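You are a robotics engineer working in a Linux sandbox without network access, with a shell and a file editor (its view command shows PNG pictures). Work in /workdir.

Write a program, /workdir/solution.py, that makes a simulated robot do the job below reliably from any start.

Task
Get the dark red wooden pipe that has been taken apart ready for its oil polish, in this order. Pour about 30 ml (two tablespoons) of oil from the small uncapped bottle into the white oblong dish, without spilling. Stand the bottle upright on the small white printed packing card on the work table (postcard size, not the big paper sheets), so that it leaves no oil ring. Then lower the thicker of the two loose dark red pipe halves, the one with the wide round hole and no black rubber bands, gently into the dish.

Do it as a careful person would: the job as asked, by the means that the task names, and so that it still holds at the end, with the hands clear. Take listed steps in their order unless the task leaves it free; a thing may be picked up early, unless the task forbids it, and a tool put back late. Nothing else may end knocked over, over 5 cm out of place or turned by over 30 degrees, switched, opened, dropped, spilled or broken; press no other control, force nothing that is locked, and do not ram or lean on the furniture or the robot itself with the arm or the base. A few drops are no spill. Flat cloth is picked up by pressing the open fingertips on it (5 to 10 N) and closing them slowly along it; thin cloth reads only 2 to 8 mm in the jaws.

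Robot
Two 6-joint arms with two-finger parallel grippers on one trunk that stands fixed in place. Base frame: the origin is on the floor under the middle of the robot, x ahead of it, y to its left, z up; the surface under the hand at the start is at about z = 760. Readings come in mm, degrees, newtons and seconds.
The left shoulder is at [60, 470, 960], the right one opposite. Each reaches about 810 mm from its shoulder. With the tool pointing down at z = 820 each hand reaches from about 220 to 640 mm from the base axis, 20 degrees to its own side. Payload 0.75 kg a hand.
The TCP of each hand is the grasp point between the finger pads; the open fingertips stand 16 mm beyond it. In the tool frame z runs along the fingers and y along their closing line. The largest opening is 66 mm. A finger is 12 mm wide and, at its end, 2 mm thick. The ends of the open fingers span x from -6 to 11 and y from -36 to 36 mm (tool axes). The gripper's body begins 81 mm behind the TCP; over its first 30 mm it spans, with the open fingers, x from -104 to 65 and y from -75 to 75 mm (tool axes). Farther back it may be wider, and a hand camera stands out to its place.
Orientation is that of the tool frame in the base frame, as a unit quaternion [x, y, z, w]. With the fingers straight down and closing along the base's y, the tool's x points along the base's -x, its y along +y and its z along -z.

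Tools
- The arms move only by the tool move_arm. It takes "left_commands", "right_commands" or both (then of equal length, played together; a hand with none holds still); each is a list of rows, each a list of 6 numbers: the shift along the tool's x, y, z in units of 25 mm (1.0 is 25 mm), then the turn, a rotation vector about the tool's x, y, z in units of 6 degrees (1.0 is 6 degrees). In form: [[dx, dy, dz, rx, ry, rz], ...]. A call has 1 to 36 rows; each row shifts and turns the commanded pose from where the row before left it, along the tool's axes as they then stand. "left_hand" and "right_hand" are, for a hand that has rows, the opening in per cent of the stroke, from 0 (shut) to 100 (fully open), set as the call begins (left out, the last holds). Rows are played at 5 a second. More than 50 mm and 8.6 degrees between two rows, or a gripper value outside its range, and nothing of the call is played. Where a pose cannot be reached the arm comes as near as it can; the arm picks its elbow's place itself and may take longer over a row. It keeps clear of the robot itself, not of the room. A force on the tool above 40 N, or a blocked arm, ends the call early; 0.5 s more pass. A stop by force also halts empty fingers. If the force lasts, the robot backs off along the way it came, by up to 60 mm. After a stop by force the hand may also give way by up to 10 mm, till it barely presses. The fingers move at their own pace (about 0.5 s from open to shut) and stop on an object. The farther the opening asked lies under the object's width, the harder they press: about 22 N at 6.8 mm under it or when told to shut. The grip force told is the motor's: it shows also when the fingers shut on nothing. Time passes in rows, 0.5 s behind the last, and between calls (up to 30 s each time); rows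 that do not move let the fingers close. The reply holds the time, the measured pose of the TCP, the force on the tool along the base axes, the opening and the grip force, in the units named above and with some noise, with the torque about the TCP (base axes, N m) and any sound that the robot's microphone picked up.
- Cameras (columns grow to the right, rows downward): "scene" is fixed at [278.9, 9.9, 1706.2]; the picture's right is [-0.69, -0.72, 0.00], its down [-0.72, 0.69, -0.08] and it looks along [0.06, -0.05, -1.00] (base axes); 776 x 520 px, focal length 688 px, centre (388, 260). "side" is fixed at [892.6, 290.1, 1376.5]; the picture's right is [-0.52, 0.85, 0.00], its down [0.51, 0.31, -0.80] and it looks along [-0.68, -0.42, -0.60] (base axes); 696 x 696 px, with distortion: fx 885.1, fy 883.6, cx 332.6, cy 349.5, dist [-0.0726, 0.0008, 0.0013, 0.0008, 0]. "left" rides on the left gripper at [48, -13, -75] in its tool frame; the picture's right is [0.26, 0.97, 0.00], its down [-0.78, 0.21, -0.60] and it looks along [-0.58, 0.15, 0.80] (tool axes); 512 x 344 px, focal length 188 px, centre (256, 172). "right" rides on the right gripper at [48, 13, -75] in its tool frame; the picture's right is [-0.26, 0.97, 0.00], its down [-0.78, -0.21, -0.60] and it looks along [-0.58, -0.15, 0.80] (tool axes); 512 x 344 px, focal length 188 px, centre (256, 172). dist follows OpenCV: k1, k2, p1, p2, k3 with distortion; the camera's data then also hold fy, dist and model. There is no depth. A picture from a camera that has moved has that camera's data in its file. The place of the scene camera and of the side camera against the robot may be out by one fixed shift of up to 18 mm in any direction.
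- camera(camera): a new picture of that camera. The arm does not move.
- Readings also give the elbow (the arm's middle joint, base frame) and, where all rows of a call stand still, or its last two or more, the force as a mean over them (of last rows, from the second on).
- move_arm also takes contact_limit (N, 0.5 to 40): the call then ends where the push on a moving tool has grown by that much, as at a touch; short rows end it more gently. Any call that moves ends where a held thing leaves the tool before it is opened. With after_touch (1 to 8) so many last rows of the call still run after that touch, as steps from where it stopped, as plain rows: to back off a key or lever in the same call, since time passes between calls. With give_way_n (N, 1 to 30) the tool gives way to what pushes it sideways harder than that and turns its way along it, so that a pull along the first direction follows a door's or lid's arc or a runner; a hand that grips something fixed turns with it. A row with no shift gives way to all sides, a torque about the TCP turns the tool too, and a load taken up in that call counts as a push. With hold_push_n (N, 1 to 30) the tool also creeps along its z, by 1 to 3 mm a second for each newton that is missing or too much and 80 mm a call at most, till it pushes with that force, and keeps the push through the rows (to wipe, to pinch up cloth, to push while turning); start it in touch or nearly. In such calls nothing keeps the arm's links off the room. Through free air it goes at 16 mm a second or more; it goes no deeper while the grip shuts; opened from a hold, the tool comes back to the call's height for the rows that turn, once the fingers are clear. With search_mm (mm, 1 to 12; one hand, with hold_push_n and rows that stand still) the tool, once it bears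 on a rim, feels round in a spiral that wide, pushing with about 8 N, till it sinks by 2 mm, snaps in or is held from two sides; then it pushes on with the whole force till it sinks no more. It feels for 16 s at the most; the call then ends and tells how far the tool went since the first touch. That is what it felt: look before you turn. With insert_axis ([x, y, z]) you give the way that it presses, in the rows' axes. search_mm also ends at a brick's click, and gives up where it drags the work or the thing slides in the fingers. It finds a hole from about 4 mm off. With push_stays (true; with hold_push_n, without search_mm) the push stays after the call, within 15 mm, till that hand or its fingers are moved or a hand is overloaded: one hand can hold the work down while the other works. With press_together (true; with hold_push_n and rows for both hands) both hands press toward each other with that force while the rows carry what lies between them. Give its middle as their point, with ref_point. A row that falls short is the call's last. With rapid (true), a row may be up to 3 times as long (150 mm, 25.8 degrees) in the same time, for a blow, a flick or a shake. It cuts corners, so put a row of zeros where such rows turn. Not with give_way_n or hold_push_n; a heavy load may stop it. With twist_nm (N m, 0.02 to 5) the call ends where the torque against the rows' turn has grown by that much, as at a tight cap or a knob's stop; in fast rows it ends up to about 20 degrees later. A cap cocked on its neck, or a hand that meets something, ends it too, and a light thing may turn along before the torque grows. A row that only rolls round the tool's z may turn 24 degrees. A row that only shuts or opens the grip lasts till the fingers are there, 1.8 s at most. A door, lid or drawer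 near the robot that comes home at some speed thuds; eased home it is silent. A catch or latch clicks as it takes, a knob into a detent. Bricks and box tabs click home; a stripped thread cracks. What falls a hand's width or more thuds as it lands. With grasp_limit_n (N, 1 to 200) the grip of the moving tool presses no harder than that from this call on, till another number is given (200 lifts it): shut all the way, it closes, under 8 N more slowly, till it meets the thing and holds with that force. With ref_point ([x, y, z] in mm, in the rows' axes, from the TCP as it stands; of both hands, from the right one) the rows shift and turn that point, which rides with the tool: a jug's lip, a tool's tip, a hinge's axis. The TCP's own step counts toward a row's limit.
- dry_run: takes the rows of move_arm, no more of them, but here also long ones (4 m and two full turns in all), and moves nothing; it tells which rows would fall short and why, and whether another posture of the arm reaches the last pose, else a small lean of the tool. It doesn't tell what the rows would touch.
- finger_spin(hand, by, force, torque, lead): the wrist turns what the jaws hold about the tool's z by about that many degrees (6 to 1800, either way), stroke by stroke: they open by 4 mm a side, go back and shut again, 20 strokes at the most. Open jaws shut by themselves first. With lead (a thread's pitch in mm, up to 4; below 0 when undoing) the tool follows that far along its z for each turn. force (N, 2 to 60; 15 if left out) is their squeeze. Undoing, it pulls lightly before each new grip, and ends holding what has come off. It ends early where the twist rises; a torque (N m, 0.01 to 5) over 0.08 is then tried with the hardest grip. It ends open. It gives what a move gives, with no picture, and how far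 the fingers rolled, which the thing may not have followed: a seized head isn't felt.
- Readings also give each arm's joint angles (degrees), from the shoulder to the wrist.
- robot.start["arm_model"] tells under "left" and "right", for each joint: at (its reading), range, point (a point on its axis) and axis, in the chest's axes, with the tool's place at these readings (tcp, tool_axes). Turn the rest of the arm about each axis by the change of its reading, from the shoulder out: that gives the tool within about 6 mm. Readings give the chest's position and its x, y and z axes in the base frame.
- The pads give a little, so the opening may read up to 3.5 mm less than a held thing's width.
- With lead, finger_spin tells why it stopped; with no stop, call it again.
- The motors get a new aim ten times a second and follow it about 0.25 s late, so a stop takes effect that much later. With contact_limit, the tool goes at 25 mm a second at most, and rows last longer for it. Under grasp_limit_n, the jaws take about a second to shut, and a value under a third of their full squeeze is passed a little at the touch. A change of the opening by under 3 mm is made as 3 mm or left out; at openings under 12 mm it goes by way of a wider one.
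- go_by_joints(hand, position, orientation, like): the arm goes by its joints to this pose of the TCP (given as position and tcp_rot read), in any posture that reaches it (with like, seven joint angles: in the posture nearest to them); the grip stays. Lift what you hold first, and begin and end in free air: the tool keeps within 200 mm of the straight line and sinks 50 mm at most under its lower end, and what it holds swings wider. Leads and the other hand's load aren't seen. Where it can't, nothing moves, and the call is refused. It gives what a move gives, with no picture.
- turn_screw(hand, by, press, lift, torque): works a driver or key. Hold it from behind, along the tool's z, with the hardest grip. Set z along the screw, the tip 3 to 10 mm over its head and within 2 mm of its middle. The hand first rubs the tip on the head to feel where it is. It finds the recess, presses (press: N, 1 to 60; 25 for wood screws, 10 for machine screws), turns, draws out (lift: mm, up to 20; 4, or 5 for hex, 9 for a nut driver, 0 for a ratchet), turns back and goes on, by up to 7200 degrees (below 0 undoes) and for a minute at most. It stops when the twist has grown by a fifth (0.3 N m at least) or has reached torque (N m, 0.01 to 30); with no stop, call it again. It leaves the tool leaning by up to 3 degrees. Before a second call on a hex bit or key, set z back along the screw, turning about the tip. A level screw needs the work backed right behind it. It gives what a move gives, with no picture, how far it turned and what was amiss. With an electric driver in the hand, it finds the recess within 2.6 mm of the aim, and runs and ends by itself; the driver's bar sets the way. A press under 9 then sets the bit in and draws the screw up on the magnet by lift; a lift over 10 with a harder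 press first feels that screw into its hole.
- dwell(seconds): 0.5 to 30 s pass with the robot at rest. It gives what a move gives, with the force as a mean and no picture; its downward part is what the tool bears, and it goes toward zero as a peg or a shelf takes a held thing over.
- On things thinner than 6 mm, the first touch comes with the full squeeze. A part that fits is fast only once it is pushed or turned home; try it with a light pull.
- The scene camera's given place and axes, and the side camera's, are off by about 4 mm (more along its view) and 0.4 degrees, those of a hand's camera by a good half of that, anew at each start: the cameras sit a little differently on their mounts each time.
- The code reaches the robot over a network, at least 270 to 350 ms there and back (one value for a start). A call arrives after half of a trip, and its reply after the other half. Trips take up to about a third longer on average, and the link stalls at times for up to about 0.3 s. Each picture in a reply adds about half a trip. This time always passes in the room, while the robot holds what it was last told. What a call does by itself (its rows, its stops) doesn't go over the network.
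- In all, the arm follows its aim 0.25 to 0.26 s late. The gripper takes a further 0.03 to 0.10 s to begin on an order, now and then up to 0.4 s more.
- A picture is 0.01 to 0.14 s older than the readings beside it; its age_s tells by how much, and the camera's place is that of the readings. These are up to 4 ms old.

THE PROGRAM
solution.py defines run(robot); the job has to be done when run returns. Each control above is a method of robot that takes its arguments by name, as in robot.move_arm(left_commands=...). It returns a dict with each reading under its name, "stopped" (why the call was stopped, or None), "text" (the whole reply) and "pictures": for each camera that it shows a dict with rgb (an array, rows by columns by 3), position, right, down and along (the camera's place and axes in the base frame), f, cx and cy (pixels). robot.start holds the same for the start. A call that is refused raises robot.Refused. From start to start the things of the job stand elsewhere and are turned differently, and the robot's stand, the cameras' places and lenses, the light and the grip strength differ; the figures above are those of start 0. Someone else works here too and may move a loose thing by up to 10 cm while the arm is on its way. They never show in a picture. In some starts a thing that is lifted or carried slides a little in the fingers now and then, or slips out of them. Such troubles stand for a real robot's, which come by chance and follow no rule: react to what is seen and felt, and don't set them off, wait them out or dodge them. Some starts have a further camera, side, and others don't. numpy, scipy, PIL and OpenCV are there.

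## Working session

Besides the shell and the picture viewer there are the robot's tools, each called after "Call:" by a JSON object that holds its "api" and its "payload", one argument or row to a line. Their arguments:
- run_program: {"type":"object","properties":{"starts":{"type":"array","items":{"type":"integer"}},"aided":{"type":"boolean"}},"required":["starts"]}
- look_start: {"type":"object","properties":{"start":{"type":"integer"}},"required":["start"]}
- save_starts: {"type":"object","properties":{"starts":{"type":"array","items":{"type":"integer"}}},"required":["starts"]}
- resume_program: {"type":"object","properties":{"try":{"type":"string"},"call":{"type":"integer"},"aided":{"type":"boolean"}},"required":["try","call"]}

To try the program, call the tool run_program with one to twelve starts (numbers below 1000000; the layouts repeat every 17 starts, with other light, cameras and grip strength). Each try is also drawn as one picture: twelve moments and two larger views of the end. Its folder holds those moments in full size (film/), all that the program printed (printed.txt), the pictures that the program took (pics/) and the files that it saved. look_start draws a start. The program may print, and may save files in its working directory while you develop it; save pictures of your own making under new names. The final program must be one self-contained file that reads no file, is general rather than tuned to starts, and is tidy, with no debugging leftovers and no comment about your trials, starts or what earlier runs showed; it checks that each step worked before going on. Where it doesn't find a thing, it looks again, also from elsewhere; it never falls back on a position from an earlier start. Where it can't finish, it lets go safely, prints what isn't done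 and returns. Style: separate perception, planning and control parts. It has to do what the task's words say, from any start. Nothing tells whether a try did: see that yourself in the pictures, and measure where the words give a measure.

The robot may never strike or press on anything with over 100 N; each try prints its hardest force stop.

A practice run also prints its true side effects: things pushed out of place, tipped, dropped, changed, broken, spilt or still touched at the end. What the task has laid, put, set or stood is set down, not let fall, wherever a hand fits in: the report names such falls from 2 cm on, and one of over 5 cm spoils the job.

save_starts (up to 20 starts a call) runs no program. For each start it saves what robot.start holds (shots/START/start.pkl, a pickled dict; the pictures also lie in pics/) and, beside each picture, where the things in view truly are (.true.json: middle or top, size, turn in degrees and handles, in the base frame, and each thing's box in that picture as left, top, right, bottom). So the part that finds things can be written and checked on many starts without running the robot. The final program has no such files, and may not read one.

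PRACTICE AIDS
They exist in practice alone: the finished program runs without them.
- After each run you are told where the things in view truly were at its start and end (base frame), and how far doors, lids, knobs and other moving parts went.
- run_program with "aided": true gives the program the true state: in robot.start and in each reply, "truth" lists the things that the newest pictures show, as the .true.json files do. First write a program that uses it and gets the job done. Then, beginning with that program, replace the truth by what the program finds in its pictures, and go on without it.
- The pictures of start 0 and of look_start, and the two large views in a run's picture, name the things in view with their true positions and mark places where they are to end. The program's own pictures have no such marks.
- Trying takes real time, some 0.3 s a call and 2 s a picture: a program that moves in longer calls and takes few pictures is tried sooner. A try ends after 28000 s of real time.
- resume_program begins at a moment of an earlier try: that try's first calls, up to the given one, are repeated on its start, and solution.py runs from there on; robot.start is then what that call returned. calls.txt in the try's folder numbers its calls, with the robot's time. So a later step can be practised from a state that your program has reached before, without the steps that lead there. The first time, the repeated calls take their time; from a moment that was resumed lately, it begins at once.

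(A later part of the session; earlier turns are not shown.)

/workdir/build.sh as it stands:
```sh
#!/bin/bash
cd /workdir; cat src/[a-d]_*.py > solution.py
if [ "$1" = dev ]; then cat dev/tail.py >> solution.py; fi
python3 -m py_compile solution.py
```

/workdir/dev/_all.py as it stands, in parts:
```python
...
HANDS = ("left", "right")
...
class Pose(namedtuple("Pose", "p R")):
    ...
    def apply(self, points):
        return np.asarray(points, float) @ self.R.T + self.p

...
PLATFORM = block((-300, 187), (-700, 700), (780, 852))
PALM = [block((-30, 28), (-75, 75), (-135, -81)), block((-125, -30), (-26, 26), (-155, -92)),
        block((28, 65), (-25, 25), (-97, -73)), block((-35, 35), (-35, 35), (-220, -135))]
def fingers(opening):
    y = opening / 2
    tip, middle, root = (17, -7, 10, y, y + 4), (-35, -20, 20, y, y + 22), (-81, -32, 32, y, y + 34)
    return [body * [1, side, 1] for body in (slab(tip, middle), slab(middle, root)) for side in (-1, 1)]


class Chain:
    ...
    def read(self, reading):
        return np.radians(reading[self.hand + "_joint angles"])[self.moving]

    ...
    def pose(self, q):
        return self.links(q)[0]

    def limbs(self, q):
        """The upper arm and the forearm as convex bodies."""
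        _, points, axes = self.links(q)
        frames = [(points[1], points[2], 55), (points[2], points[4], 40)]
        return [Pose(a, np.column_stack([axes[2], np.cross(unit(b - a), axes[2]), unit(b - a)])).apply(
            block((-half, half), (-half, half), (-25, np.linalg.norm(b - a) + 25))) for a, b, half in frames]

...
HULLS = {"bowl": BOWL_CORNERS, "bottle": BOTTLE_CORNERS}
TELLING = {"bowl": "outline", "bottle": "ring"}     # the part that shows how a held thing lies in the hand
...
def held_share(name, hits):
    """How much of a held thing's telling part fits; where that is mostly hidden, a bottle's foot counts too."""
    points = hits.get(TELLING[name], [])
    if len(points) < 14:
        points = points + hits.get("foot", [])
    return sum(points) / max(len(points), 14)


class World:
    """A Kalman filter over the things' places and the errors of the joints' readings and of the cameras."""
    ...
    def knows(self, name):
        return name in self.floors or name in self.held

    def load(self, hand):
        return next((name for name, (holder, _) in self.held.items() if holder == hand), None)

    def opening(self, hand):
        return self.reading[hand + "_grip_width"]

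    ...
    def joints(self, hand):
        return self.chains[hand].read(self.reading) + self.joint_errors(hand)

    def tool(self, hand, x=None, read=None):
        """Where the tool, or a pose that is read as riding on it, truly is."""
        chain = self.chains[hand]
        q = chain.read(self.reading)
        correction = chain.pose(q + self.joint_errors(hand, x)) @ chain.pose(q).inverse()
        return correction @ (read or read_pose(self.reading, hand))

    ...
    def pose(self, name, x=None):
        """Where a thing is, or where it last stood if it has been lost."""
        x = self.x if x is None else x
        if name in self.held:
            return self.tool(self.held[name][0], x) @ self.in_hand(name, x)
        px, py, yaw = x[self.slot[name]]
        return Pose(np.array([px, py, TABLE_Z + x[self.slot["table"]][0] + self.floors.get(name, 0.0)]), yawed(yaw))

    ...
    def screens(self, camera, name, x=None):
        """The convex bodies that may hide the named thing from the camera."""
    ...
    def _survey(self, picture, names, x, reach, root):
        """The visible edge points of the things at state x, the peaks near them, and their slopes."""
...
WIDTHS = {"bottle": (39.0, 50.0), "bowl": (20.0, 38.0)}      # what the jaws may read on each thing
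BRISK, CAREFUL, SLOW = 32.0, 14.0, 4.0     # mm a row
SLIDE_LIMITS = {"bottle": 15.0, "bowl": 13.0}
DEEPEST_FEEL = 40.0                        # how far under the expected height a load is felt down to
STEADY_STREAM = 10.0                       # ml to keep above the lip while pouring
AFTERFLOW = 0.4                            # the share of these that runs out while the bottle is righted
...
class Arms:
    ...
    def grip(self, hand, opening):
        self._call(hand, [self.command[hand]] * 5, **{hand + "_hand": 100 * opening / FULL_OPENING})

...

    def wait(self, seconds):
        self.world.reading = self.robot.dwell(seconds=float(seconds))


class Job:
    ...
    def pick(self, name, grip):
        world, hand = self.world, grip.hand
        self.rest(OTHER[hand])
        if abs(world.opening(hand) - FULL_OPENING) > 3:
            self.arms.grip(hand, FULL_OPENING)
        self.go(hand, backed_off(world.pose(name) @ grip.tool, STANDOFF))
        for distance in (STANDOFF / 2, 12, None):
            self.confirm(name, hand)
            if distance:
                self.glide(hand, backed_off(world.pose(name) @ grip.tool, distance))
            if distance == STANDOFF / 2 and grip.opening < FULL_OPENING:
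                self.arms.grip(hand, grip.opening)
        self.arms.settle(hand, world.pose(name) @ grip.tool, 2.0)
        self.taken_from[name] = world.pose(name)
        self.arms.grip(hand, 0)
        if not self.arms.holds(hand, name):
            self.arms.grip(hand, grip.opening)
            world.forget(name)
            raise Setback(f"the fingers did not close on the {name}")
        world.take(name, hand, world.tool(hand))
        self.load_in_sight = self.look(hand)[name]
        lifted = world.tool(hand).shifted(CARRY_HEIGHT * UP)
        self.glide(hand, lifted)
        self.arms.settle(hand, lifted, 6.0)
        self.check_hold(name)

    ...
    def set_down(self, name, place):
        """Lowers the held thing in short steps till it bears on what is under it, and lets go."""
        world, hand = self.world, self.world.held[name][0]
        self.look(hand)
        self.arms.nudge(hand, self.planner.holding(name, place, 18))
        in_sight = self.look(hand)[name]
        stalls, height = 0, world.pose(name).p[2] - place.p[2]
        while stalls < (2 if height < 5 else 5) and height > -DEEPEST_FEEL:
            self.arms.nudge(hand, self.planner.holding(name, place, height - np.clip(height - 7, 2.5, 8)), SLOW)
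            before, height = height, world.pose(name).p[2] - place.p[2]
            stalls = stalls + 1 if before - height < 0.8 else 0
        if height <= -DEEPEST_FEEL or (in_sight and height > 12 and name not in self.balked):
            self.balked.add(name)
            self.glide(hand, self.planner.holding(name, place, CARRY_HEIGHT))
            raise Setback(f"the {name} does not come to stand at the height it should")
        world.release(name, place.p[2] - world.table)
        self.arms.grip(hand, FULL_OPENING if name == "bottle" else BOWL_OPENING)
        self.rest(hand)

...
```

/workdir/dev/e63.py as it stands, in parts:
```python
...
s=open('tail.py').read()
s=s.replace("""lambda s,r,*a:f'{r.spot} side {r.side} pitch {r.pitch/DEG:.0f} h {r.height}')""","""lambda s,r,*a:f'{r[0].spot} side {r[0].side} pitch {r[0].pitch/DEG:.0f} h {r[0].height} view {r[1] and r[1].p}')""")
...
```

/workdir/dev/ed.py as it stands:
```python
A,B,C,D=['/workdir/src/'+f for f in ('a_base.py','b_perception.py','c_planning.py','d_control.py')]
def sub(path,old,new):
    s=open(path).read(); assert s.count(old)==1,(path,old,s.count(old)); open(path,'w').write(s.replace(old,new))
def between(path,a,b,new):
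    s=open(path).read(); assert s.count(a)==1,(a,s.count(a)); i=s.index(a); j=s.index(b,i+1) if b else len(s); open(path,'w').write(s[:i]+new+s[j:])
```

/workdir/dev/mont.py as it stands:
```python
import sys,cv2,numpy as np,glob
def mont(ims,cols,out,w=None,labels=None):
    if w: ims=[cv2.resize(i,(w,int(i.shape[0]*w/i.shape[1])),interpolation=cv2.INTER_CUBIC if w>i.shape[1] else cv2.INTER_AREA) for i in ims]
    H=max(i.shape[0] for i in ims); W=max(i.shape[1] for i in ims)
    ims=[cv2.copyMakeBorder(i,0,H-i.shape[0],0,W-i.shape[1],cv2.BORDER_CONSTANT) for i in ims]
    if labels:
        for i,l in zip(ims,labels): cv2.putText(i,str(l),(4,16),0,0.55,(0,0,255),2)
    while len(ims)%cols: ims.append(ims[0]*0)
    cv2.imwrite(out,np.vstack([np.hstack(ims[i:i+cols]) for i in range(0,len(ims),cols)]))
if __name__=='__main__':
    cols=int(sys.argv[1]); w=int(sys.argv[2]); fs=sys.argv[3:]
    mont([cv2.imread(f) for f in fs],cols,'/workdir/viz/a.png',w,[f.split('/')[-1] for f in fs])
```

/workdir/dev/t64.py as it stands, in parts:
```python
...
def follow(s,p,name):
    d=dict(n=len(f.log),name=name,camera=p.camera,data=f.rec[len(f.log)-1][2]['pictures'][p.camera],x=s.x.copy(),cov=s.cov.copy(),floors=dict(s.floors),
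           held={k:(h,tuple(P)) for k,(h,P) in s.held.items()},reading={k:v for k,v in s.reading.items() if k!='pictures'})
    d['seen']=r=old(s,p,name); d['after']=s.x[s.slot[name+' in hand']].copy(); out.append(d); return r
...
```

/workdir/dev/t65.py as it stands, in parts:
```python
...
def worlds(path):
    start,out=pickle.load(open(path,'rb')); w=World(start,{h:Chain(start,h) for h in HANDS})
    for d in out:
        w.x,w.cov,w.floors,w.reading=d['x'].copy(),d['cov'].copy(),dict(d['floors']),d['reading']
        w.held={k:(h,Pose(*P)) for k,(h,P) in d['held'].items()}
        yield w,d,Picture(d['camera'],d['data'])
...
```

View /workdir/viz/a.png

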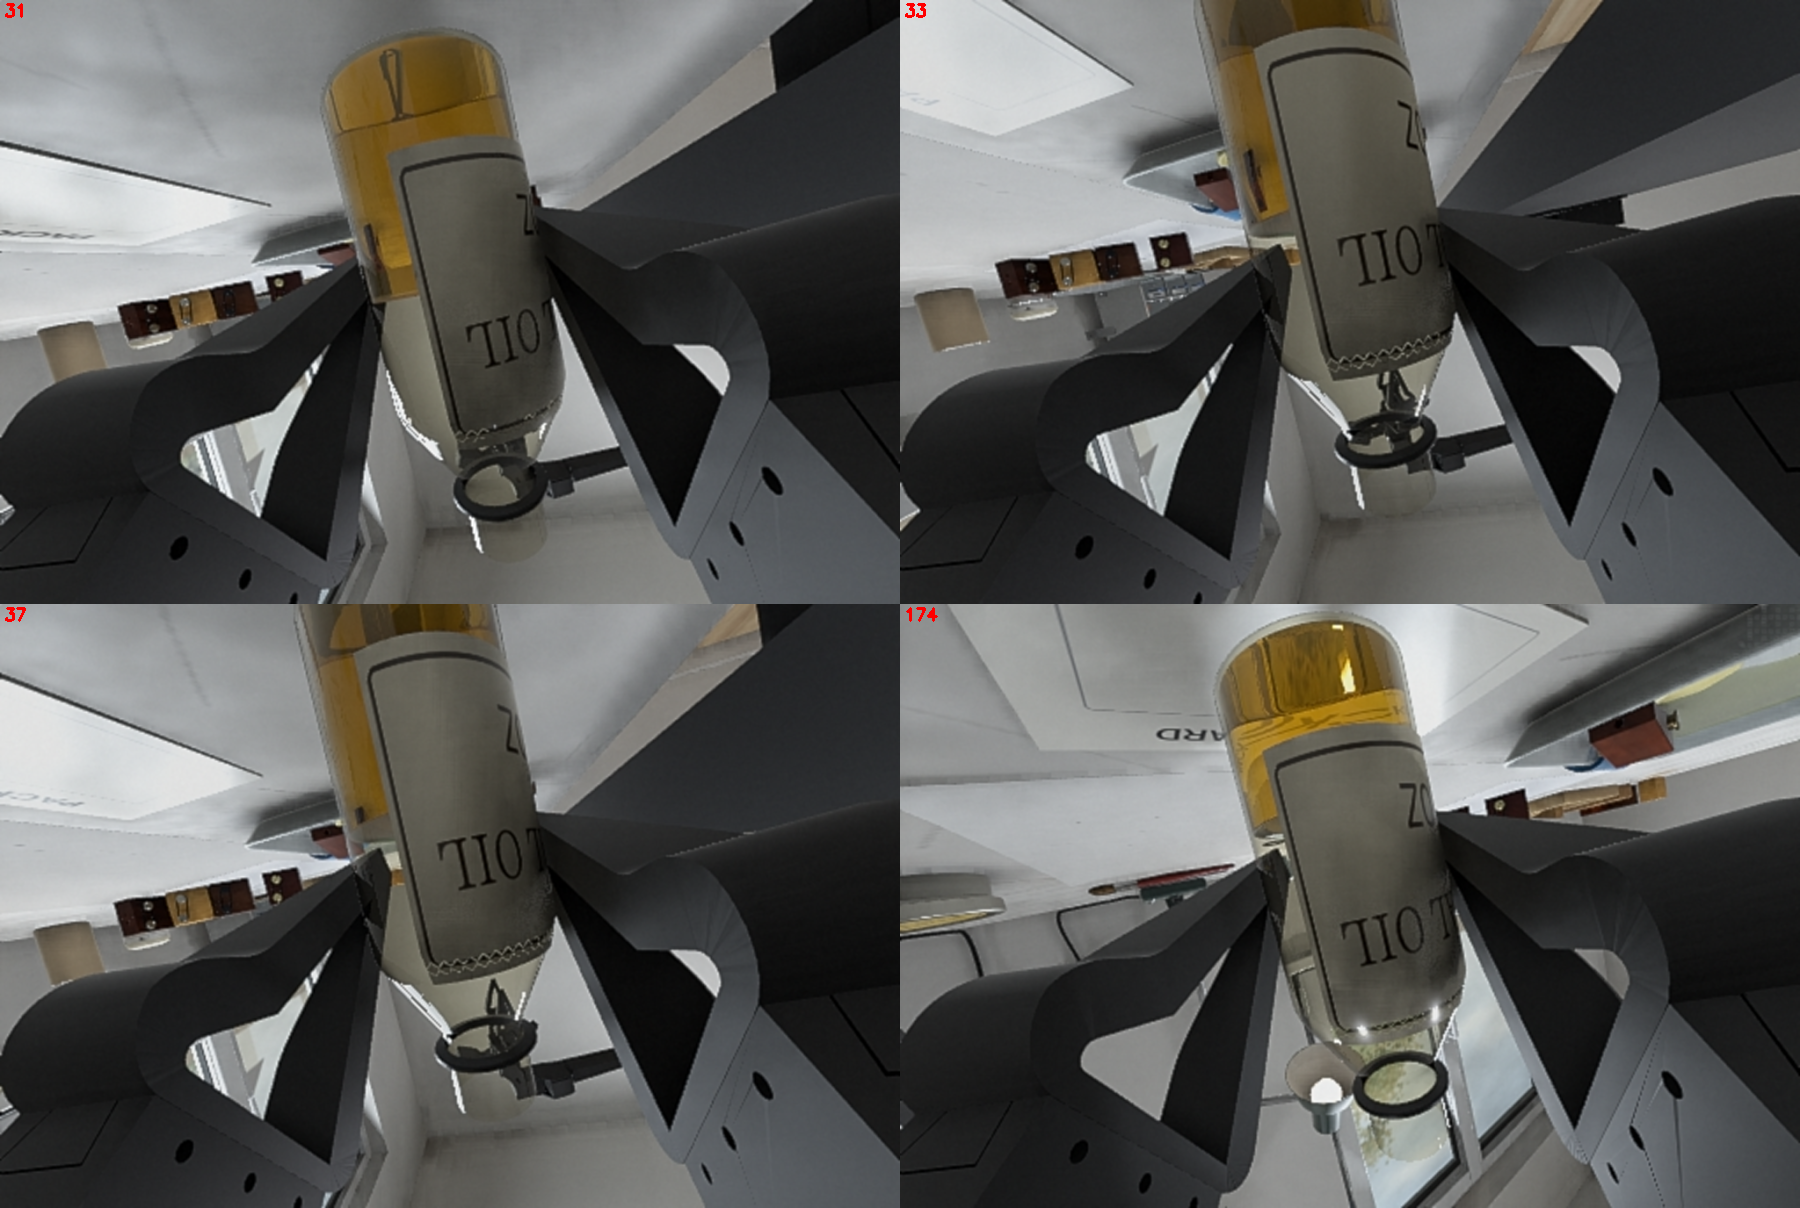

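```bash
cd /workdir/dev; cat > t69.py <<'EOF'
"""force profiles of all recorded descents"""
import glob,re,sys,numpy as np
rows=[]
for f in sorted(glob.glob('/workdir/runs/0[12]*/dbg.txt')+glob.glob('/workdir/runs/03*/dbg.txt')):
    run=f.split('/')[3]
    if run[:3]<'016': continue
    seq=[]
    for l in open(f):
        m=re.match(r'nudge: (.) t=\S+ p=\[(.*?)\] lack=\[(.*?)\].*F=\[(.*?)\] w=(\S+)',l)
        if m:
            w=float(m[5]); tilt=re.search(r'tilt=(\S+)',l)
            if w<45 and not (tilt and float(tilt[1])>30): seq.append((float(m[2].split()[2]),float(m[4].split(',')[2]),w))
        elif l.startswith('grip'):
            if len(seq)>3 and ' 0 ' not in l: rows.append((run,'bottle' if seq[0][2]>38 else 'bowl',seq))
            seq=[]
        elif l.startswith('follow: ') and '#' not in l: seq=[]
import pickle; pickle.dump(rows,open('/tmp/desc.pkl','wb')); print(len(rows))
for run,name,seq in rows[::int(sys.argv[1])]:
    z=np.array([s[0] for s in seq]); F=np.array([s[1] for s in seq])
    print(run[:3],run[-3:],name[:4],' '.join(f'{a-z[-1]:.0f}:{b:.0f}' for a,b in zip(z,F)))
EOF
python3 t69.py 3; grep -l "slipped" ../runs/*/printed.txt
```

```text
195
016 207 bott 19:7 12:6 8:7 6:7 5:6 0:4 0:8 0:8
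016 208 bowl 20:5 12:5 8:5 6:6 3:4 0:4 0:5 0:8
016 212 bott 19:6 10:7 8:6 7:6 6:4 5:3 2:5 0:7 0:10 0:13
016 213 bowl 21:-6 14:5 9:4 7:4 3:3 2:4 0:5 0:7 0:8
016 214 bowl 18:4 13:2 3:-7 5:4 1:-4 -0:5 -0:9 0:8
016 216 bott 21:6 12:7 6:8 5:6 3:8 1:6 0:8 0:7 0:11
016 217 bowl 14:0 6:1 4:1 1:-5 0:3 0:8 0:8
016 219 bott 20:6 12:7 8:6 5:4 2:6 -0:5 -0:6 0:9
017 221 bott 18:7 11:8 9:7 4:4 3:8 0:8 0:9 0:7
017 222 bowl 20:6 11:5 6:5 5:5 2:4 0:5 0:9 0:13
017 226 bott 20:6 12:5 9:6 7:6 4:7 3:6 0:6 0:8 0:4
017 228 bowl 14:4 3:3 5:3 -0:5 -0:4 0:2
017 231 bott 15:6 9:7 8:5 6:3 2:5 -0:7 0:8 0:9
017 232 bowl 15:0 10:2 2:2 5:2 1:3 0:8 0:12 0:12
017 235 bott 20:6 10:7 8:8 8:5 6:4 3:5 0:6 -0:8 0:13
017 236 bowl 18:5 11:3 4:3 3:4 2:8 1:12 -0:13 0:12 0:16
018 238 bott 16:3 9:3 4:6 1:5 -0:5 0:8
018 241 bott 22:-13 16:4 6:7 3:6 0:6 0:5 0:4
018 241 bott 17:5 8:6 6:6 4:4 1:3 0:7 0:8
018 242 bowl 20:5 12:6 7:5 2:2 0:4 0:7 0:9
018 246 bott 20:5 11:7 8:6 3:6 1:6 0:6 0:9 0:8
018 247 bowl 19:-5 11:1 2:2 4:2 -0:8 -0:2 0:-6
018 249 bott 16:5 8:6 6:6 4:7 1:6 -0:7 0:6 0:7
018 250 bowl 20:6 12:5 7:5 5:6 2:2 1:4 0:7 0:8
018 254 bott 19:6 10:7 7:7 5:5 4:8 1:7 0:10 0:11
018 256 bowl 20:6 12:6 8:5 3:3 2:4 0:7 0:6 0:12
024 241 bowl 18:4 8:4 6:2 2:3 2:2 -0:7 -0:6 0:10
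024 266 bott 15:7 8:7 5:6 3:6 2:7 1:6 0:6 0:9 0:9
024 270 bowl 14:2 8:3 3:4 0:5 0:5 0:12
025 273 bott 18:5 9:6 7:4 4:6 2:6 1:6 0:5 0:4 0:4
025 274 bowl 18:6 7:2 5:3 3:3 0:7 0:10 0:12
025 285 bott 16:8 12:7 9:6 8:6 6:5 2:7 0:8 -0:10 0:12
026 291 bott 20:4 10:6 7:7 8:5 7:5 4:5 2:5 0:6 0:7 0:10
026 304 bott 16:6 10:6 6:5 4:6 1:6 0:6 0:7
027 308 bott 16:5 12:5 6:4 6:5 2:4 0:6 0:8 0:9
027 314 bott 18:4 8:5 7:5 5:3 2:4 0:5 0:7 0:7
027 321 bowl 17:1 8:4 5:4 3:5 0:5 0:7 0:12
028 326 bott 17:5 8:7 6:6 4:7 1:5 0:8 0:7 0:6
028 326 bowl 14:4 6:3 5:3 1:1 1:5 0:10 -0:10 0:10
028 326 bowl 19:-5 10:4 4:3 0:7 0:8 0:9
028 327 bowl 18:6 10:3 8:4 5:5 4:5 2:3 0:6 0:7 0:9
028 333 bott 17:7 10:7 8:7 7:4 6:2 2:3 -0:8 -0:6 0:7
029 326 bott 18:7 11:7 9:7 8:4 7:6 4:6 4:4 0:5 0:8 0:11
029 335 bott 15:6 6:6 3:7 1:7 0:7 0:5
029 341 bowl 19:6 12:5 7:5 3:4 1:6 0:8 0:12
029 344 bowl 18:6 9:4 5:3 4:4 1:4 0:4 0:9 0:12
030 357 bott 15:7 6:6 5:6 4:3 0:5 0:12 0:11
030 358 bott 17:6 10:6 7:7 2:4 0:7 0:7 0:5
030 359 bowl 18:5 8:2 5:3 3:2 1:2 0:6 0:10
030 361 bott 19:6 11:8 8:7 6:6 5:6 3:5 0:7 -0:9 0:9
030 362 bowl 19:1 10:3 8:5 3:3 0:4 0:7 0:7
030 364 bott 20:6 13:7 8:8 5:8 3:8 2:7 0:6 0:7 0:7
030 365 bowl 17:4 9:3 6:3 3:4 0:4 0:6 0:9
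030 367 bott 18:5 9:7 7:6 7:4 6:5 3:6 0:3 0:7 0:6
031 368 bowl 20:-6 12:3 5:3 4:2 -0:5 -0:9 0:7
031 371 bott 19:8 12:8 6:7 5:6 4:6 0:4 0:10 0:11
031 372 bowl 16:5 7:-7 5:4 3:4 1:4 1:7 0:11
031 374 bott 20:8 15:5 6:6 3:6 1:7 0:7 0:5 0:6
031 375 bowl 19:5 10:4 9:4 6:3 4:4 1:4 0:10 0:9
031 377 bott 19:6 12:6 7:5 4:5 2:6 0:8 0:9 0:10
031 378 bowl 21:5 10:4 8:4 7:5 2:3 0:3 0:10 0:12
031 380 bott 17:6 10:9 7:6 5:6 4:6 2:6 0:6 0:9 0:12
032 368 bowl 17:5 8:-6 7:-5 5:-5 2:3 0:5 0:6 0:9
032 376 bott 17:4 4:6 2:7 1:6 -0:6 -0:5 0:6
032 378 bott 18:5 11:6 8:6 6:6 3:3 1:6 0:9 0:12 0:10
../runs/009_start1/printed.txt
../runs/010_start2/printed.txt
../runs/016_start213/printed.txt
../runs/016_start214/printed.txt
../runs/018_start248/printed.txt
../runs/028_start281/printed.txt
../runs/028_start326/printed.txt
../runs/028_start327/printed.txt
../runs/028_start329/printed.txt
../runs/028_start335/printed.txt
../runs/029_start326/printed.txt
../runs/029_start333/printed.txt
../runs/029_start335/printed.txt
../runs/029_start341/printed.txt
../runs/029_start344/printed.txt
../runs/029_start348/printed.txt
../runs/030_start365/printed.txt
../runs/031_start371/printed.txt
../runs/032_start378/printed.txt
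```

```bash
cd /workdir/dev; python3 - <<'EOF'
import pickle,numpy as np,glob
rows=pickle.load(open('/tmp/desc.pkl','rb'))
for name in ('bottle','bowl'):
    air=[];end=[]
    for run,n,seq in rows:
        if n!=name: continue
        z=np.array([s[0] for s in seq]); F=np.array([s[1] for s in seq]); z-=z[-1]
        air.append((F[z>2.5].max() if (z>2.5).any() else 0,run)); end.append((F[-1],run))
    print(name,len(air),'air max',sorted(air)[-7:],'\n   end',np.percentile([e[0] for e in end],[5,50,95]),sorted(end)[-5:])
for f in sorted(glob.glob('/workdir/runs/*/printed.txt')):
    if 'bottle slipped' not in open(f).read(): continue
    try: st,rec=pickle.load(open(f.replace('printed.txt','log.pkl'),'rb'))
    except Exception as e: print(f,'no log'); continue
    for h in ('left','right'):
        held=False;z0=0
        for i,(m,k,r) in enumerate(rec):
            if m!='move_arm': continue
            w=r[h+'_grip_width']
            if k.get(h+'_hand')==0 : held=39<w<50; z0=r[h+'_position'][2]
            elif k.get(h+'_hand'): held=False
            elif held and w<39: print(f.split('/')[3],i+1,h,'w',w,'g',r[h+'_grip_force'],'rise',round(r[h+'_position'][2]-z0),(r['stopped'] or '')[:60]); held=False
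EOF
```

```text
bottle 103 air max [(np.float64(8.4), '018_start251'), (np.float64(8.5), '031_start378'), (np.float64(8.6), '016_start220'), (np.float64(8.6), '031_start380'), (np.float64(8.7), '031_start370'), (np.float64(17.2), '018_start241'), (np.float64(28.9), '032_start378')] 
   end [ 4.42  8.6  12.47] [(np.float64(12.6), '017_start235'), (np.float64(12.9), '016_start212'), (np.float64(13.9), '017_start223'), (np.float64(17.9), '018_start241'), (np.float64(34.8), '032_start378')]
bowl 92 air max [(np.float64(6.0), '018_start242'), (np.float64(6.1), '018_start250'), (np.float64(6.2), '018_start246'), (np.float64(6.2), '018_start256'), (np.float64(6.2), '028_start327'), (np.float64(6.2), '029_start333'), (np.float64(6.3), '025_start274')] 
   end [ 2.45  9.5  13.6 ] [(np.float64(13.6), '029_start348'), (np.float64(14.5), '016_start212'), (np.float64(15.1), '018_start246'), (np.float64(15.8), '028_start327'), (np.float64(16.1), '017_start236')]
009_start1 29 right w 18.5 g 33.3 rise 62 stopped in row 6 (right hand): the held thing left the tool;
010_start2 146 right w 0.0 g 19.1 rise 135 stopped in row 4 (right hand): the held thing left the tool;
016_start213 29 right w 30.4 g 19.7 rise 54 
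016_start213 48 right w 17.5 g 33.9 rise 75 stopped in row 6 (right hand): the held thing left the tool;
016_start214 61 right w 0.0 g 25.6 rise 86 stopped in row 11 (right hand): the held thing left the tool
018_start248 32 right w 20.7 g 23.3 rise 62 
018_start248 52 right w 17.7 g 23.3 rise 61 stopped in row 6 (right hand): the held thing left the tool;
030_start365 33 right w 17.1 g 30.2 rise 60 stopped in row 8 (right hand): the held thing left the tool;
031_start371 32 right w 34.3 g 11.8 rise 54 
032_start378 175 right w 0.0 g 17.4 rise 54 stopped in row 8 (right hand): the held thing left the tool;
```

```bash
cd /workdir/dev; cat t64.py; cat lib.py | head -30
```

```text
"""dump every in-hand look of a run, replayed with the run's own program"""
import sys,pickle,io,contextlib,glob,os
RUN=sys.argv[1]
exec(open(f'/workdir/runs/{RUN}/solution.py').read())
class End(BaseException): pass
class Fake:
    class Refused(Exception): pass
    def __init__(s):
        s.start,s.rec=pickle.load(open(f'/workdir/runs/{RUN}/log.pkl','rb')); s.log=[]
    def __getattr__(s,n):
        def f(**k):
            if len(s.log)>=len(s.rec): raise End()
            m,kk,r=s.rec[len(s.log)]
            if m!=n or k.get('camera')!=kk.get('camera'): raise End()
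            s.log.append(0); return r
        return f
f=Fake(); out=[]; old=World.follow
def follow(s,p,name):
    d=dict(n=len(f.log),name=name,camera=p.camera,data=f.rec[len(f.log)-1][2]['pictures'][p.camera],x=s.x.copy(),cov=s.cov.copy(),floors=dict(s.floors),
           held={k:(h,tuple(P)) for k,(h,P) in s.held.items()},reading={k:v for k,v in s.reading.items() if k!='pictures'})
    d['seen']=r=old(s,p,name); d['after']=s.x[s.slot[name+' in hand']].copy(); out.append(d); return r
World.follow=follow
with contextlib.redirect_stdout(io.StringIO()):
    try: Job(f).do()
    except (End,Failure): pass
start={**f.start,'pictures':{c:f.start['pictures'][c] for c in ('left','right')}}
pickle.dump((start,out),open(f'/workdir/dev/holds/{RUN}.pkl','wb')); print(RUN,len(f.log),len(f.rec),len(out),flush=True)
import sys,pickle,time,json,glob,os
sys.path.insert(0,'/workdir/dev')
exec(compile(''.join(open(f).read() for f in sorted(glob.glob(os.environ.get('SRC','/workdir/src')+'/[a-d]_*.py'))),'/workdir/dev/_all.py','exec'))
open('/workdir/dev/_all.py','w').write(''.join(open(f).read() for f in sorted(glob.glob(os.environ.get('SRC','/workdir/src')+'/[a-d]_*.py'))))
from mont import mont
np.set_printoptions(precision=1,suppress=True,linewidth=170)
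NAMES={'dish':'oblong dish','card':'packing card','bowl':'padauk pipe bowl','bottle':'bottle of mineral oil'}
def shot(s):
    d=pickle.load(open(f'/workdir/shots/{s}/start.pkl','rb')); T={}
    for c in d['pictures']:
        for t in json.load(open(f'/workdir/shots/{s}/pics/000_{c}.true.json'))['things']: T.setdefault(t['name'],t)
    return d,{n:T.get(k) for n,k in NAMES.items()}
```

```bash
cd /workdir/dev; for r in 032_start378 031_start368 032_start368 031_start378 031_start380 031_start371 ; do echo $r; done | xargs -P 2 -n 1 python3 t64.py
cat > e83.py <<'EOF'
from ed import *
between(B,'    def screens(self, camera, name, x=None):','    def _survey(','''    def screens(self, camera, name, x=None):
        """The convex bodies that may hide the named thing from the camera."""
        bodies = [PLATFORM]
        if camera in HANDS:
            bodies = [self.tool(camera, x).apply(body) for body in fingers(self.opening(camera))]
            if name == self.load(camera):
                return bodies
        for hand in set(HANDS) - {camera}:
            bodies += [self.tool(hand, x).apply(body) for body in fingers(self.opening(hand)) + PALM]
            bodies += self.chains[hand].limbs(self.joints(hand))
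        if name != "bottle":
            bodies += [self.pose(other, x).apply(HULLS[other]) for other in HULLS if other != name and self.knows(other)]
        return bodies

''')
EOF
python3 e83.py; cat > t67.py <<'EOF'
"""new follow against recorded"""
from t65 import *
import lib
L=[]; old_share=held_share
def spy(name,hits): L.append({k:(int(np.sum(v)),len(v)) for k,v in hits.items()}); return old_share(name,hits)
World.follow.__globals__['held_share']=spy
for path in sys.argv[1:]:
    for w,d,p in worlds(path):
        name=d['name']; key=name+' in hand'; x=w.x.copy(); L.clear()
        r=w.follow(p,name); m=lambda s:np.linalg.norm(s[:3])+40*np.linalg.norm(s[3:])
        new=m((w.x-x)[w.slot[key]]); old=m(d['after']-x[w.slot[key]]); diff=m(w.x[w.slot[key]]-d['after'])
        print(os.path.basename(path)[:-4],d['n'],name,'old',bool(d['seen']),round(old,1),'new',r,round(new,1),'DIFF' if (r!=bool(d['seen']) or diff>2) else '', 'BIG' if new>9 else '','MULTI' if len(L)>1 else '',' | '.join(' '.join(f'{k[0]}{a}/{b}' for k,(a,b) in h.items()) for h in L),flush=True)
EOF
ls holds/*.pkl | xargs -P 2 -n 4 python3 t67.py > /tmp/h4; wc -l /tmp/h4; grep "DIFF\|BIG\|new False" /tmp/h4 | sort | cut -c1-220; grep -c MULTI /tmp/h4
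```

```text
031_start368 144 144 14
032_start378 202 202 14
031_start378 147 147 14
032_start368 170 170 18
031_start380 149 149 14
031_start371 166 166 15
798 /tmp/h4
017_start232 28 bottle old False 0.0 new True 0.6 DIFF   r23/28 f12/12 w14/14
017_start232 30 bottle old False 0.0 new True 2.5 DIFF  MULTI r19/28 f12/12 w14/14 | r20/28 f12/12 w13/14 | r23/28 f12/12 w14/14
018_start241 120 bottle old True 22.6 new True 22.6  BIG MULTI r2/28 f1/12 w12/14 | r5/28 f3/12 w13/14 | r28/28 f0/2 w18/24
018_start241 33 bottle old False 0.0 new False 0.0   MULTI r0/28 f0/12 w3/14 | r5/28 f0/12 w6/15 | r3/28 f0/5 w10/19 | r15/28 | r4/20 f0/7 w15/18
018_start241 35 bottle old False 0.0 new False 0.0   MULTI r0/28 f0/12 w3/14 | r5/28 f0/12 w12/15 | r14/28 w11/22 | r15/28 w14/22 | r7/28 f0/3 w16/22
018_start241 37 bottle old True 38.9 new True 38.9  BIG MULTI r2/28 f0/12 w3/14 | r5/18 f0/12 w8/11 | r5/28 f0/2 w14/20 | r28/28 w2/22
018_start241 60 bottle old False 0.0 new False 0.0   MULTI r0/28 f0/12 w3/14 | r5/28 f0/12 w10/15 | r10/28 w15/23 | r15/28 w12/19 | r17/28 w19/24
018_start241 62 bottle old True 39.1 new True 39.1  BIG MULTI r1/28 f0/12 w4/14 | r4/28 f0/12 w10/14 | r11/28 w15/23 | r15/28 w12/19 | r28/28
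018_start241 90 bottle old True 29.0 new True 29.0  BIG MULTI r0/28 f0/12 w11/14 | r3/28 f0/12 w13/14 | r26/28 f0/2 w20/26
018_start246 31 bottle old False 0.0 new True 0.2 DIFF  MULTI r21/28 f12/12 w14/14 | r21/28 f12/12 w14/14 | r16/28 f0/5 w21/21 | r14/28 f0/2 w20/24 | r25/28 f2/12 w12/12
018_start246 33 bottle old False 0.0 new True 0.4 DIFF   r23/28 f12/12 w13/14
018_start249 31 bottle old False 0.0 new True 1.0 DIFF  MULTI r20/28 f12/12 w14/14 | r18/28 f12/12 w14/14 | r18/28 f12/12 w15/15 | r8/28 w16/22 | r24/28 f6/12 w10/10
018_start249 33 bottle old False 0.0 new True 0.5 DIFF   r24/28 f12/12 w14/14
018_start250 31 bottle old False 0.0 new True 6.1 DIFF  MULTI r18/28 f12/12 w14/14 | r18/28 f12/12 w14/14 | r23/28 f11/12 w14/14
024_start241 36 bottle old True 45.0 new True 45.0  BIG MULTI r3/28 f0/12 w11/14 | r5/28 f0/12 w13/15 | r5/28 f0/6 w16/19 | r28/28 w8/24
024_start266 31 bottle old False 0.0 new True 5.5 DIFF  MULTI r22/28 f12/12 w14/14 | r26/28 f3/12 w12/12
024_start266 33 bottle old False 0.0 new True 6.5 DIFF  MULTI r20/28 f12/12 w13/14 | r24/28 f2/12 w9/12
027_start314 34 bottle old True 25.0 new True 25.0  BIG MULTI r1/28 f2/12 w14/14 | r7/28 f1/12 w12/12 | r28/28 f0/4 w24/24
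027_start314 63 bottle old True 4.3 new True 1.1 DIFF   r24/28 f11/12 w14/14
029_start335 38 bottle old False 0.0 new True 3.7 DIFF  MULTI r19/28 f12/12 w13/14 | r19/28 f12/12 w13/14 | r23/28 f12/12 w13/14
030_start357 33 bottle old True 34.9 new True 34.9  BIG MULTI r5/28 f1/12 w11/14 | r5/28 f2/12 w11/13 | r27/28 f0/2 w19/26
030_start361 31 bottle old False 0.0 new True 8.9 DIFF  MULTI r19/28 f12/12 w13/14 | r19/28 f12/12 w15/15 | r22/28 f11/12 w16/16 | r12/28 f0/1 w19/26 | r25/28 f2/12 w11/12
030_start363 31 bottle old True 1.1 new True 4.0 DIFF  MULTI r20/28 f12/12 w14/14 | r20/28 f12/12 w14/14 | r24/28 f12/12 w14/14
030_start368 31 bottle old True 38.7 new True 0.5 DIFF  MULTI r22/28 f12/12 w14/14 | r22/28 f12/12 w14/14 | r20/28 f12/12 w15/15 | r9/28 w12/21 | r21/28 f12/12 w14/14
031_start378 31 bottle old True 1.2 new True 15.3 DIFF BIG MULTI r18/28 f12/12 w14/14 | r19/28 f12/12 w14/14 | r18/28 f0/9 w20/21 | r15/28 f0/1 w21/25 | r24/28 f9/12 w9/10
031_start380 31 bottle old True 0.5 new True 3.8 DIFF  MULTI r20/28 f12/12 w14/14 | r21/28 f12/12 w14/14 | r25/28 f11/12 w15/15
032_start368 31 bottle old True 0.7 new True 4.7 DIFF  MULTI r22/28 f12/12 w14/14 | r22/28 f12/12 w14/14 | r26/28 f7/12 w14/14
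032_start378 31 bottle old True 0.6 new True 8.3 DIFF  MULTI r18/28 f12/12 w13/14 | r19/28 f12/12 w14/14 | r23/28 f10/12 w14/16
032_start378 33 bottle old False 0.0 new True 16.0 DIFF BIG MULTI r9/28 f1/12 w10/14 | r24/28 f2/5 w20/20
032_start378 35 bottle old False 0.0 new True 15.8 DIFF BIG MULTI r7/28 f3/12 w10/14 | r24/28 f1/6 w18/19
032_start378 37 bottle old False 0.0 new True 18.2 DIFF BIG MULTI r8/28 f0/12 w11/14 | r26/28 f2/3 w19/21
032_start378 76 bottle old True 1.5 new True 6.3 DIFF  MULTI r18/28 f12/12 w14/14 | r23/28 f11/12 w15/15
032_start378 88 bottle old True 9.9 new True 9.7  BIG MULTI r6/28 f4/12 w14/14 | r26/28 f2/12 w14/16
164
```

```bash
cd /workdir/dev; cat > e84.py <<'EOF'
from ed import *
between(B,'def held_share(name, hits):','class World:','''def held_share(name, hits):
    """How well a held thing fits. A bottle's ring may be lost against something dark, so its other parts count too."""
    shares = {part: sum(points) / max(len(points), 12) for part, points in hits.items()}
    return max(shares.get(TELLING[name], 0), np.mean([shares.get(part, 0) for part in ("ring", "foot", "wall")]))


''')
EOF
python3 e84.py; ls holds/*.pkl | xargs -P 2 -n 4 python3 t67.py > /tmp/h4; wc -l /tmp/h4; grep "DIFF\|BIG\|new False" /tmp/h4 | sort | cut -c1-200; grep -c MULTI /tmp/h4
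```

```text
798 /tmp/h4
017_start232 28 bottle old False 0.0 new True 0.6 DIFF   r23/28 f12/12 w14/14
017_start232 30 bottle old False 0.0 new True 0.8 DIFF   r19/28 f12/12 w14/14
017_start236 108 bottle old True 1.9 new True 0.1 DIFF   r21/28 f12/12 w13/14
018_start241 120 bottle old True 22.6 new True 22.6  BIG MULTI r2/28 f1/12 w12/14 | r5/28 f3/12 w13/14 | r28/28 f0/2 w18/24
018_start241 33 bottle old False 0.0 new False 0.0   MULTI r0/28 f0/12 w3/14 | r5/28 f0/12 w6/15 | r3/28 f0/5 w10/19 | r15/28 | r4/20 f0/7 w15/18
018_start241 35 bottle old False 0.0 new False 0.0   MULTI r0/28 f0/12 w3/14 | r5/28 f0/12 w12/15 | r14/28 w11/22 | r15/28 w14/22 | r7/28 f0/3 w16/22
018_start241 37 bottle old True 38.9 new True 38.9  BIG MULTI r2/28 f0/12 w3/14 | r5/18 f0/12 w8/11 | r5/28 f0/2 w14/20 | r28/28 w2/22
018_start241 60 bottle old False 0.0 new False 0.0   MULTI r0/28 f0/12 w3/14 | r5/28 f0/12 w10/15 | r10/28 w15/23 | r15/28 w12/19 | r17/28 w19/24
018_start241 62 bottle old True 39.1 new True 39.1  BIG MULTI r1/28 f0/12 w4/14 | r4/28 f0/12 w10/14 | r11/28 w15/23 | r15/28 w12/19 | r28/28
018_start241 90 bottle old True 29.0 new True 29.0  BIG MULTI r0/28 f0/12 w11/14 | r3/28 f0/12 w13/14 | r26/28 f0/2 w20/26
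018_start246 31 bottle old False 0.0 new True 0.2 DIFF   r21/28 f12/12 w14/14
018_start246 33 bottle old False 0.0 new True 0.4 DIFF   r23/28 f12/12 w13/14
018_start249 31 bottle old False 0.0 new True 1.0 DIFF   r20/28 f12/12 w14/14
018_start249 33 bottle old False 0.0 new True 0.5 DIFF   r24/28 f12/12 w14/14
018_start250 31 bottle old False 0.0 new True 0.9 DIFF   r18/28 f12/12 w14/14
018_start250 43 bottle old True 0.2 new True 2.9 DIFF  MULTI r21/28 f6/12 w13/14 | r21/28 f11/12 w14/15
024_start241 36 bottle old True 45.0 new True 45.0  BIG MULTI r3/28 f0/12 w11/14 | r5/28 f0/12 w13/15 | r5/28 f0/6 w16/19 | r28/28 w8/24
024_start266 31 bottle old False 0.0 new True 2.2 DIFF   r22/28 f12/12 w14/14
024_start266 33 bottle old False 0.0 new True 2.4 DIFF   r20/28 f12/12 w13/14
027_start314 34 bottle old True 25.0 new True 25.0  BIG MULTI r1/28 f2/12 w14/14 | r7/28 f1/12 w12/12 | r28/28 f0/4 w24/24
027_start314 63 bottle old True 4.3 new True 1.1 DIFF   r24/28 f11/12 w14/14
029_start335 38 bottle old False 0.0 new True 0.5 DIFF   r19/28 f12/12 w13/14
030_start357 33 bottle old True 34.9 new True 34.9  BIG MULTI r5/28 f1/12 w11/14 | r5/28 f2/12 w11/13 | r27/28 f0/2 w19/26
030_start361 31 bottle old False 0.0 new True 0.7 DIFF   r19/28 f12/12 w13/14
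030_start368 31 bottle old True 38.7 new True 0.5 DIFF   r22/28 f12/12 w14/14
032_start378 33 bottle old False 0.0 new True 16.0 DIFF BIG MULTI r9/28 f1/12 w10/14 | r24/28 f2/5 w20/20
032_start378 35 bottle old False 0.0 new True 15.8 DIFF BIG MULTI r7/28 f3/12 w10/14 | r24/28 f1/6 w18/19
032_start378 37 bottle old False 0.0 new True 18.2 DIFF BIG MULTI r8/28 f0/12 w11/14 | r26/28 f2/3 w19/21
032_start378 88 bottle old True 9.9 new True 9.7  BIG MULTI r6/28 f4/12 w14/14 | r26/28 f2/12 w14/16
124
```

```bash
cd /workdir/dev; cat > e85.py <<'EOF'
from ed import *
sub(D,'''BRISK, CAREFUL, SLOW =''','''SQUEEZES = {"bottle": 35.0, "bowl": 0.0}                     # full force, yet too wide to pinch the bottle's neck
BRISK, CAREFUL, SLOW =''')
sub(D,'''STEADY_STREAM = 10.0 ''','''BEARING_PUSH = 15.0                        # N: more than the joints' friction shows on the way down
STEADY_STREAM = 10.0 ''')
sub(D,'''        self.arms.grip(hand, 0)
''','''        self.arms.grip(hand, SQUEEZES[name])
''')
sub(D,'''        while stalls < (2 if height < 5 else 5) and height > -DEEPEST_FEEL:
''','''        while stalls < (2 if height < 5 else 5) and self.arms.push(hand) < BEARING_PUSH and height > -DEEPEST_FEEL:
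''')
sub(D,'''    def wait(self, seconds):''','''    def push(self, hand):
        return self.world.reading[hand + "_contact_force"][2]

    def wait(self, seconds):''')
EOF
python3 e85.py; cd ..; ./build.sh dev; cp -r src /tmp/src_033
```

```text
(no output)
```

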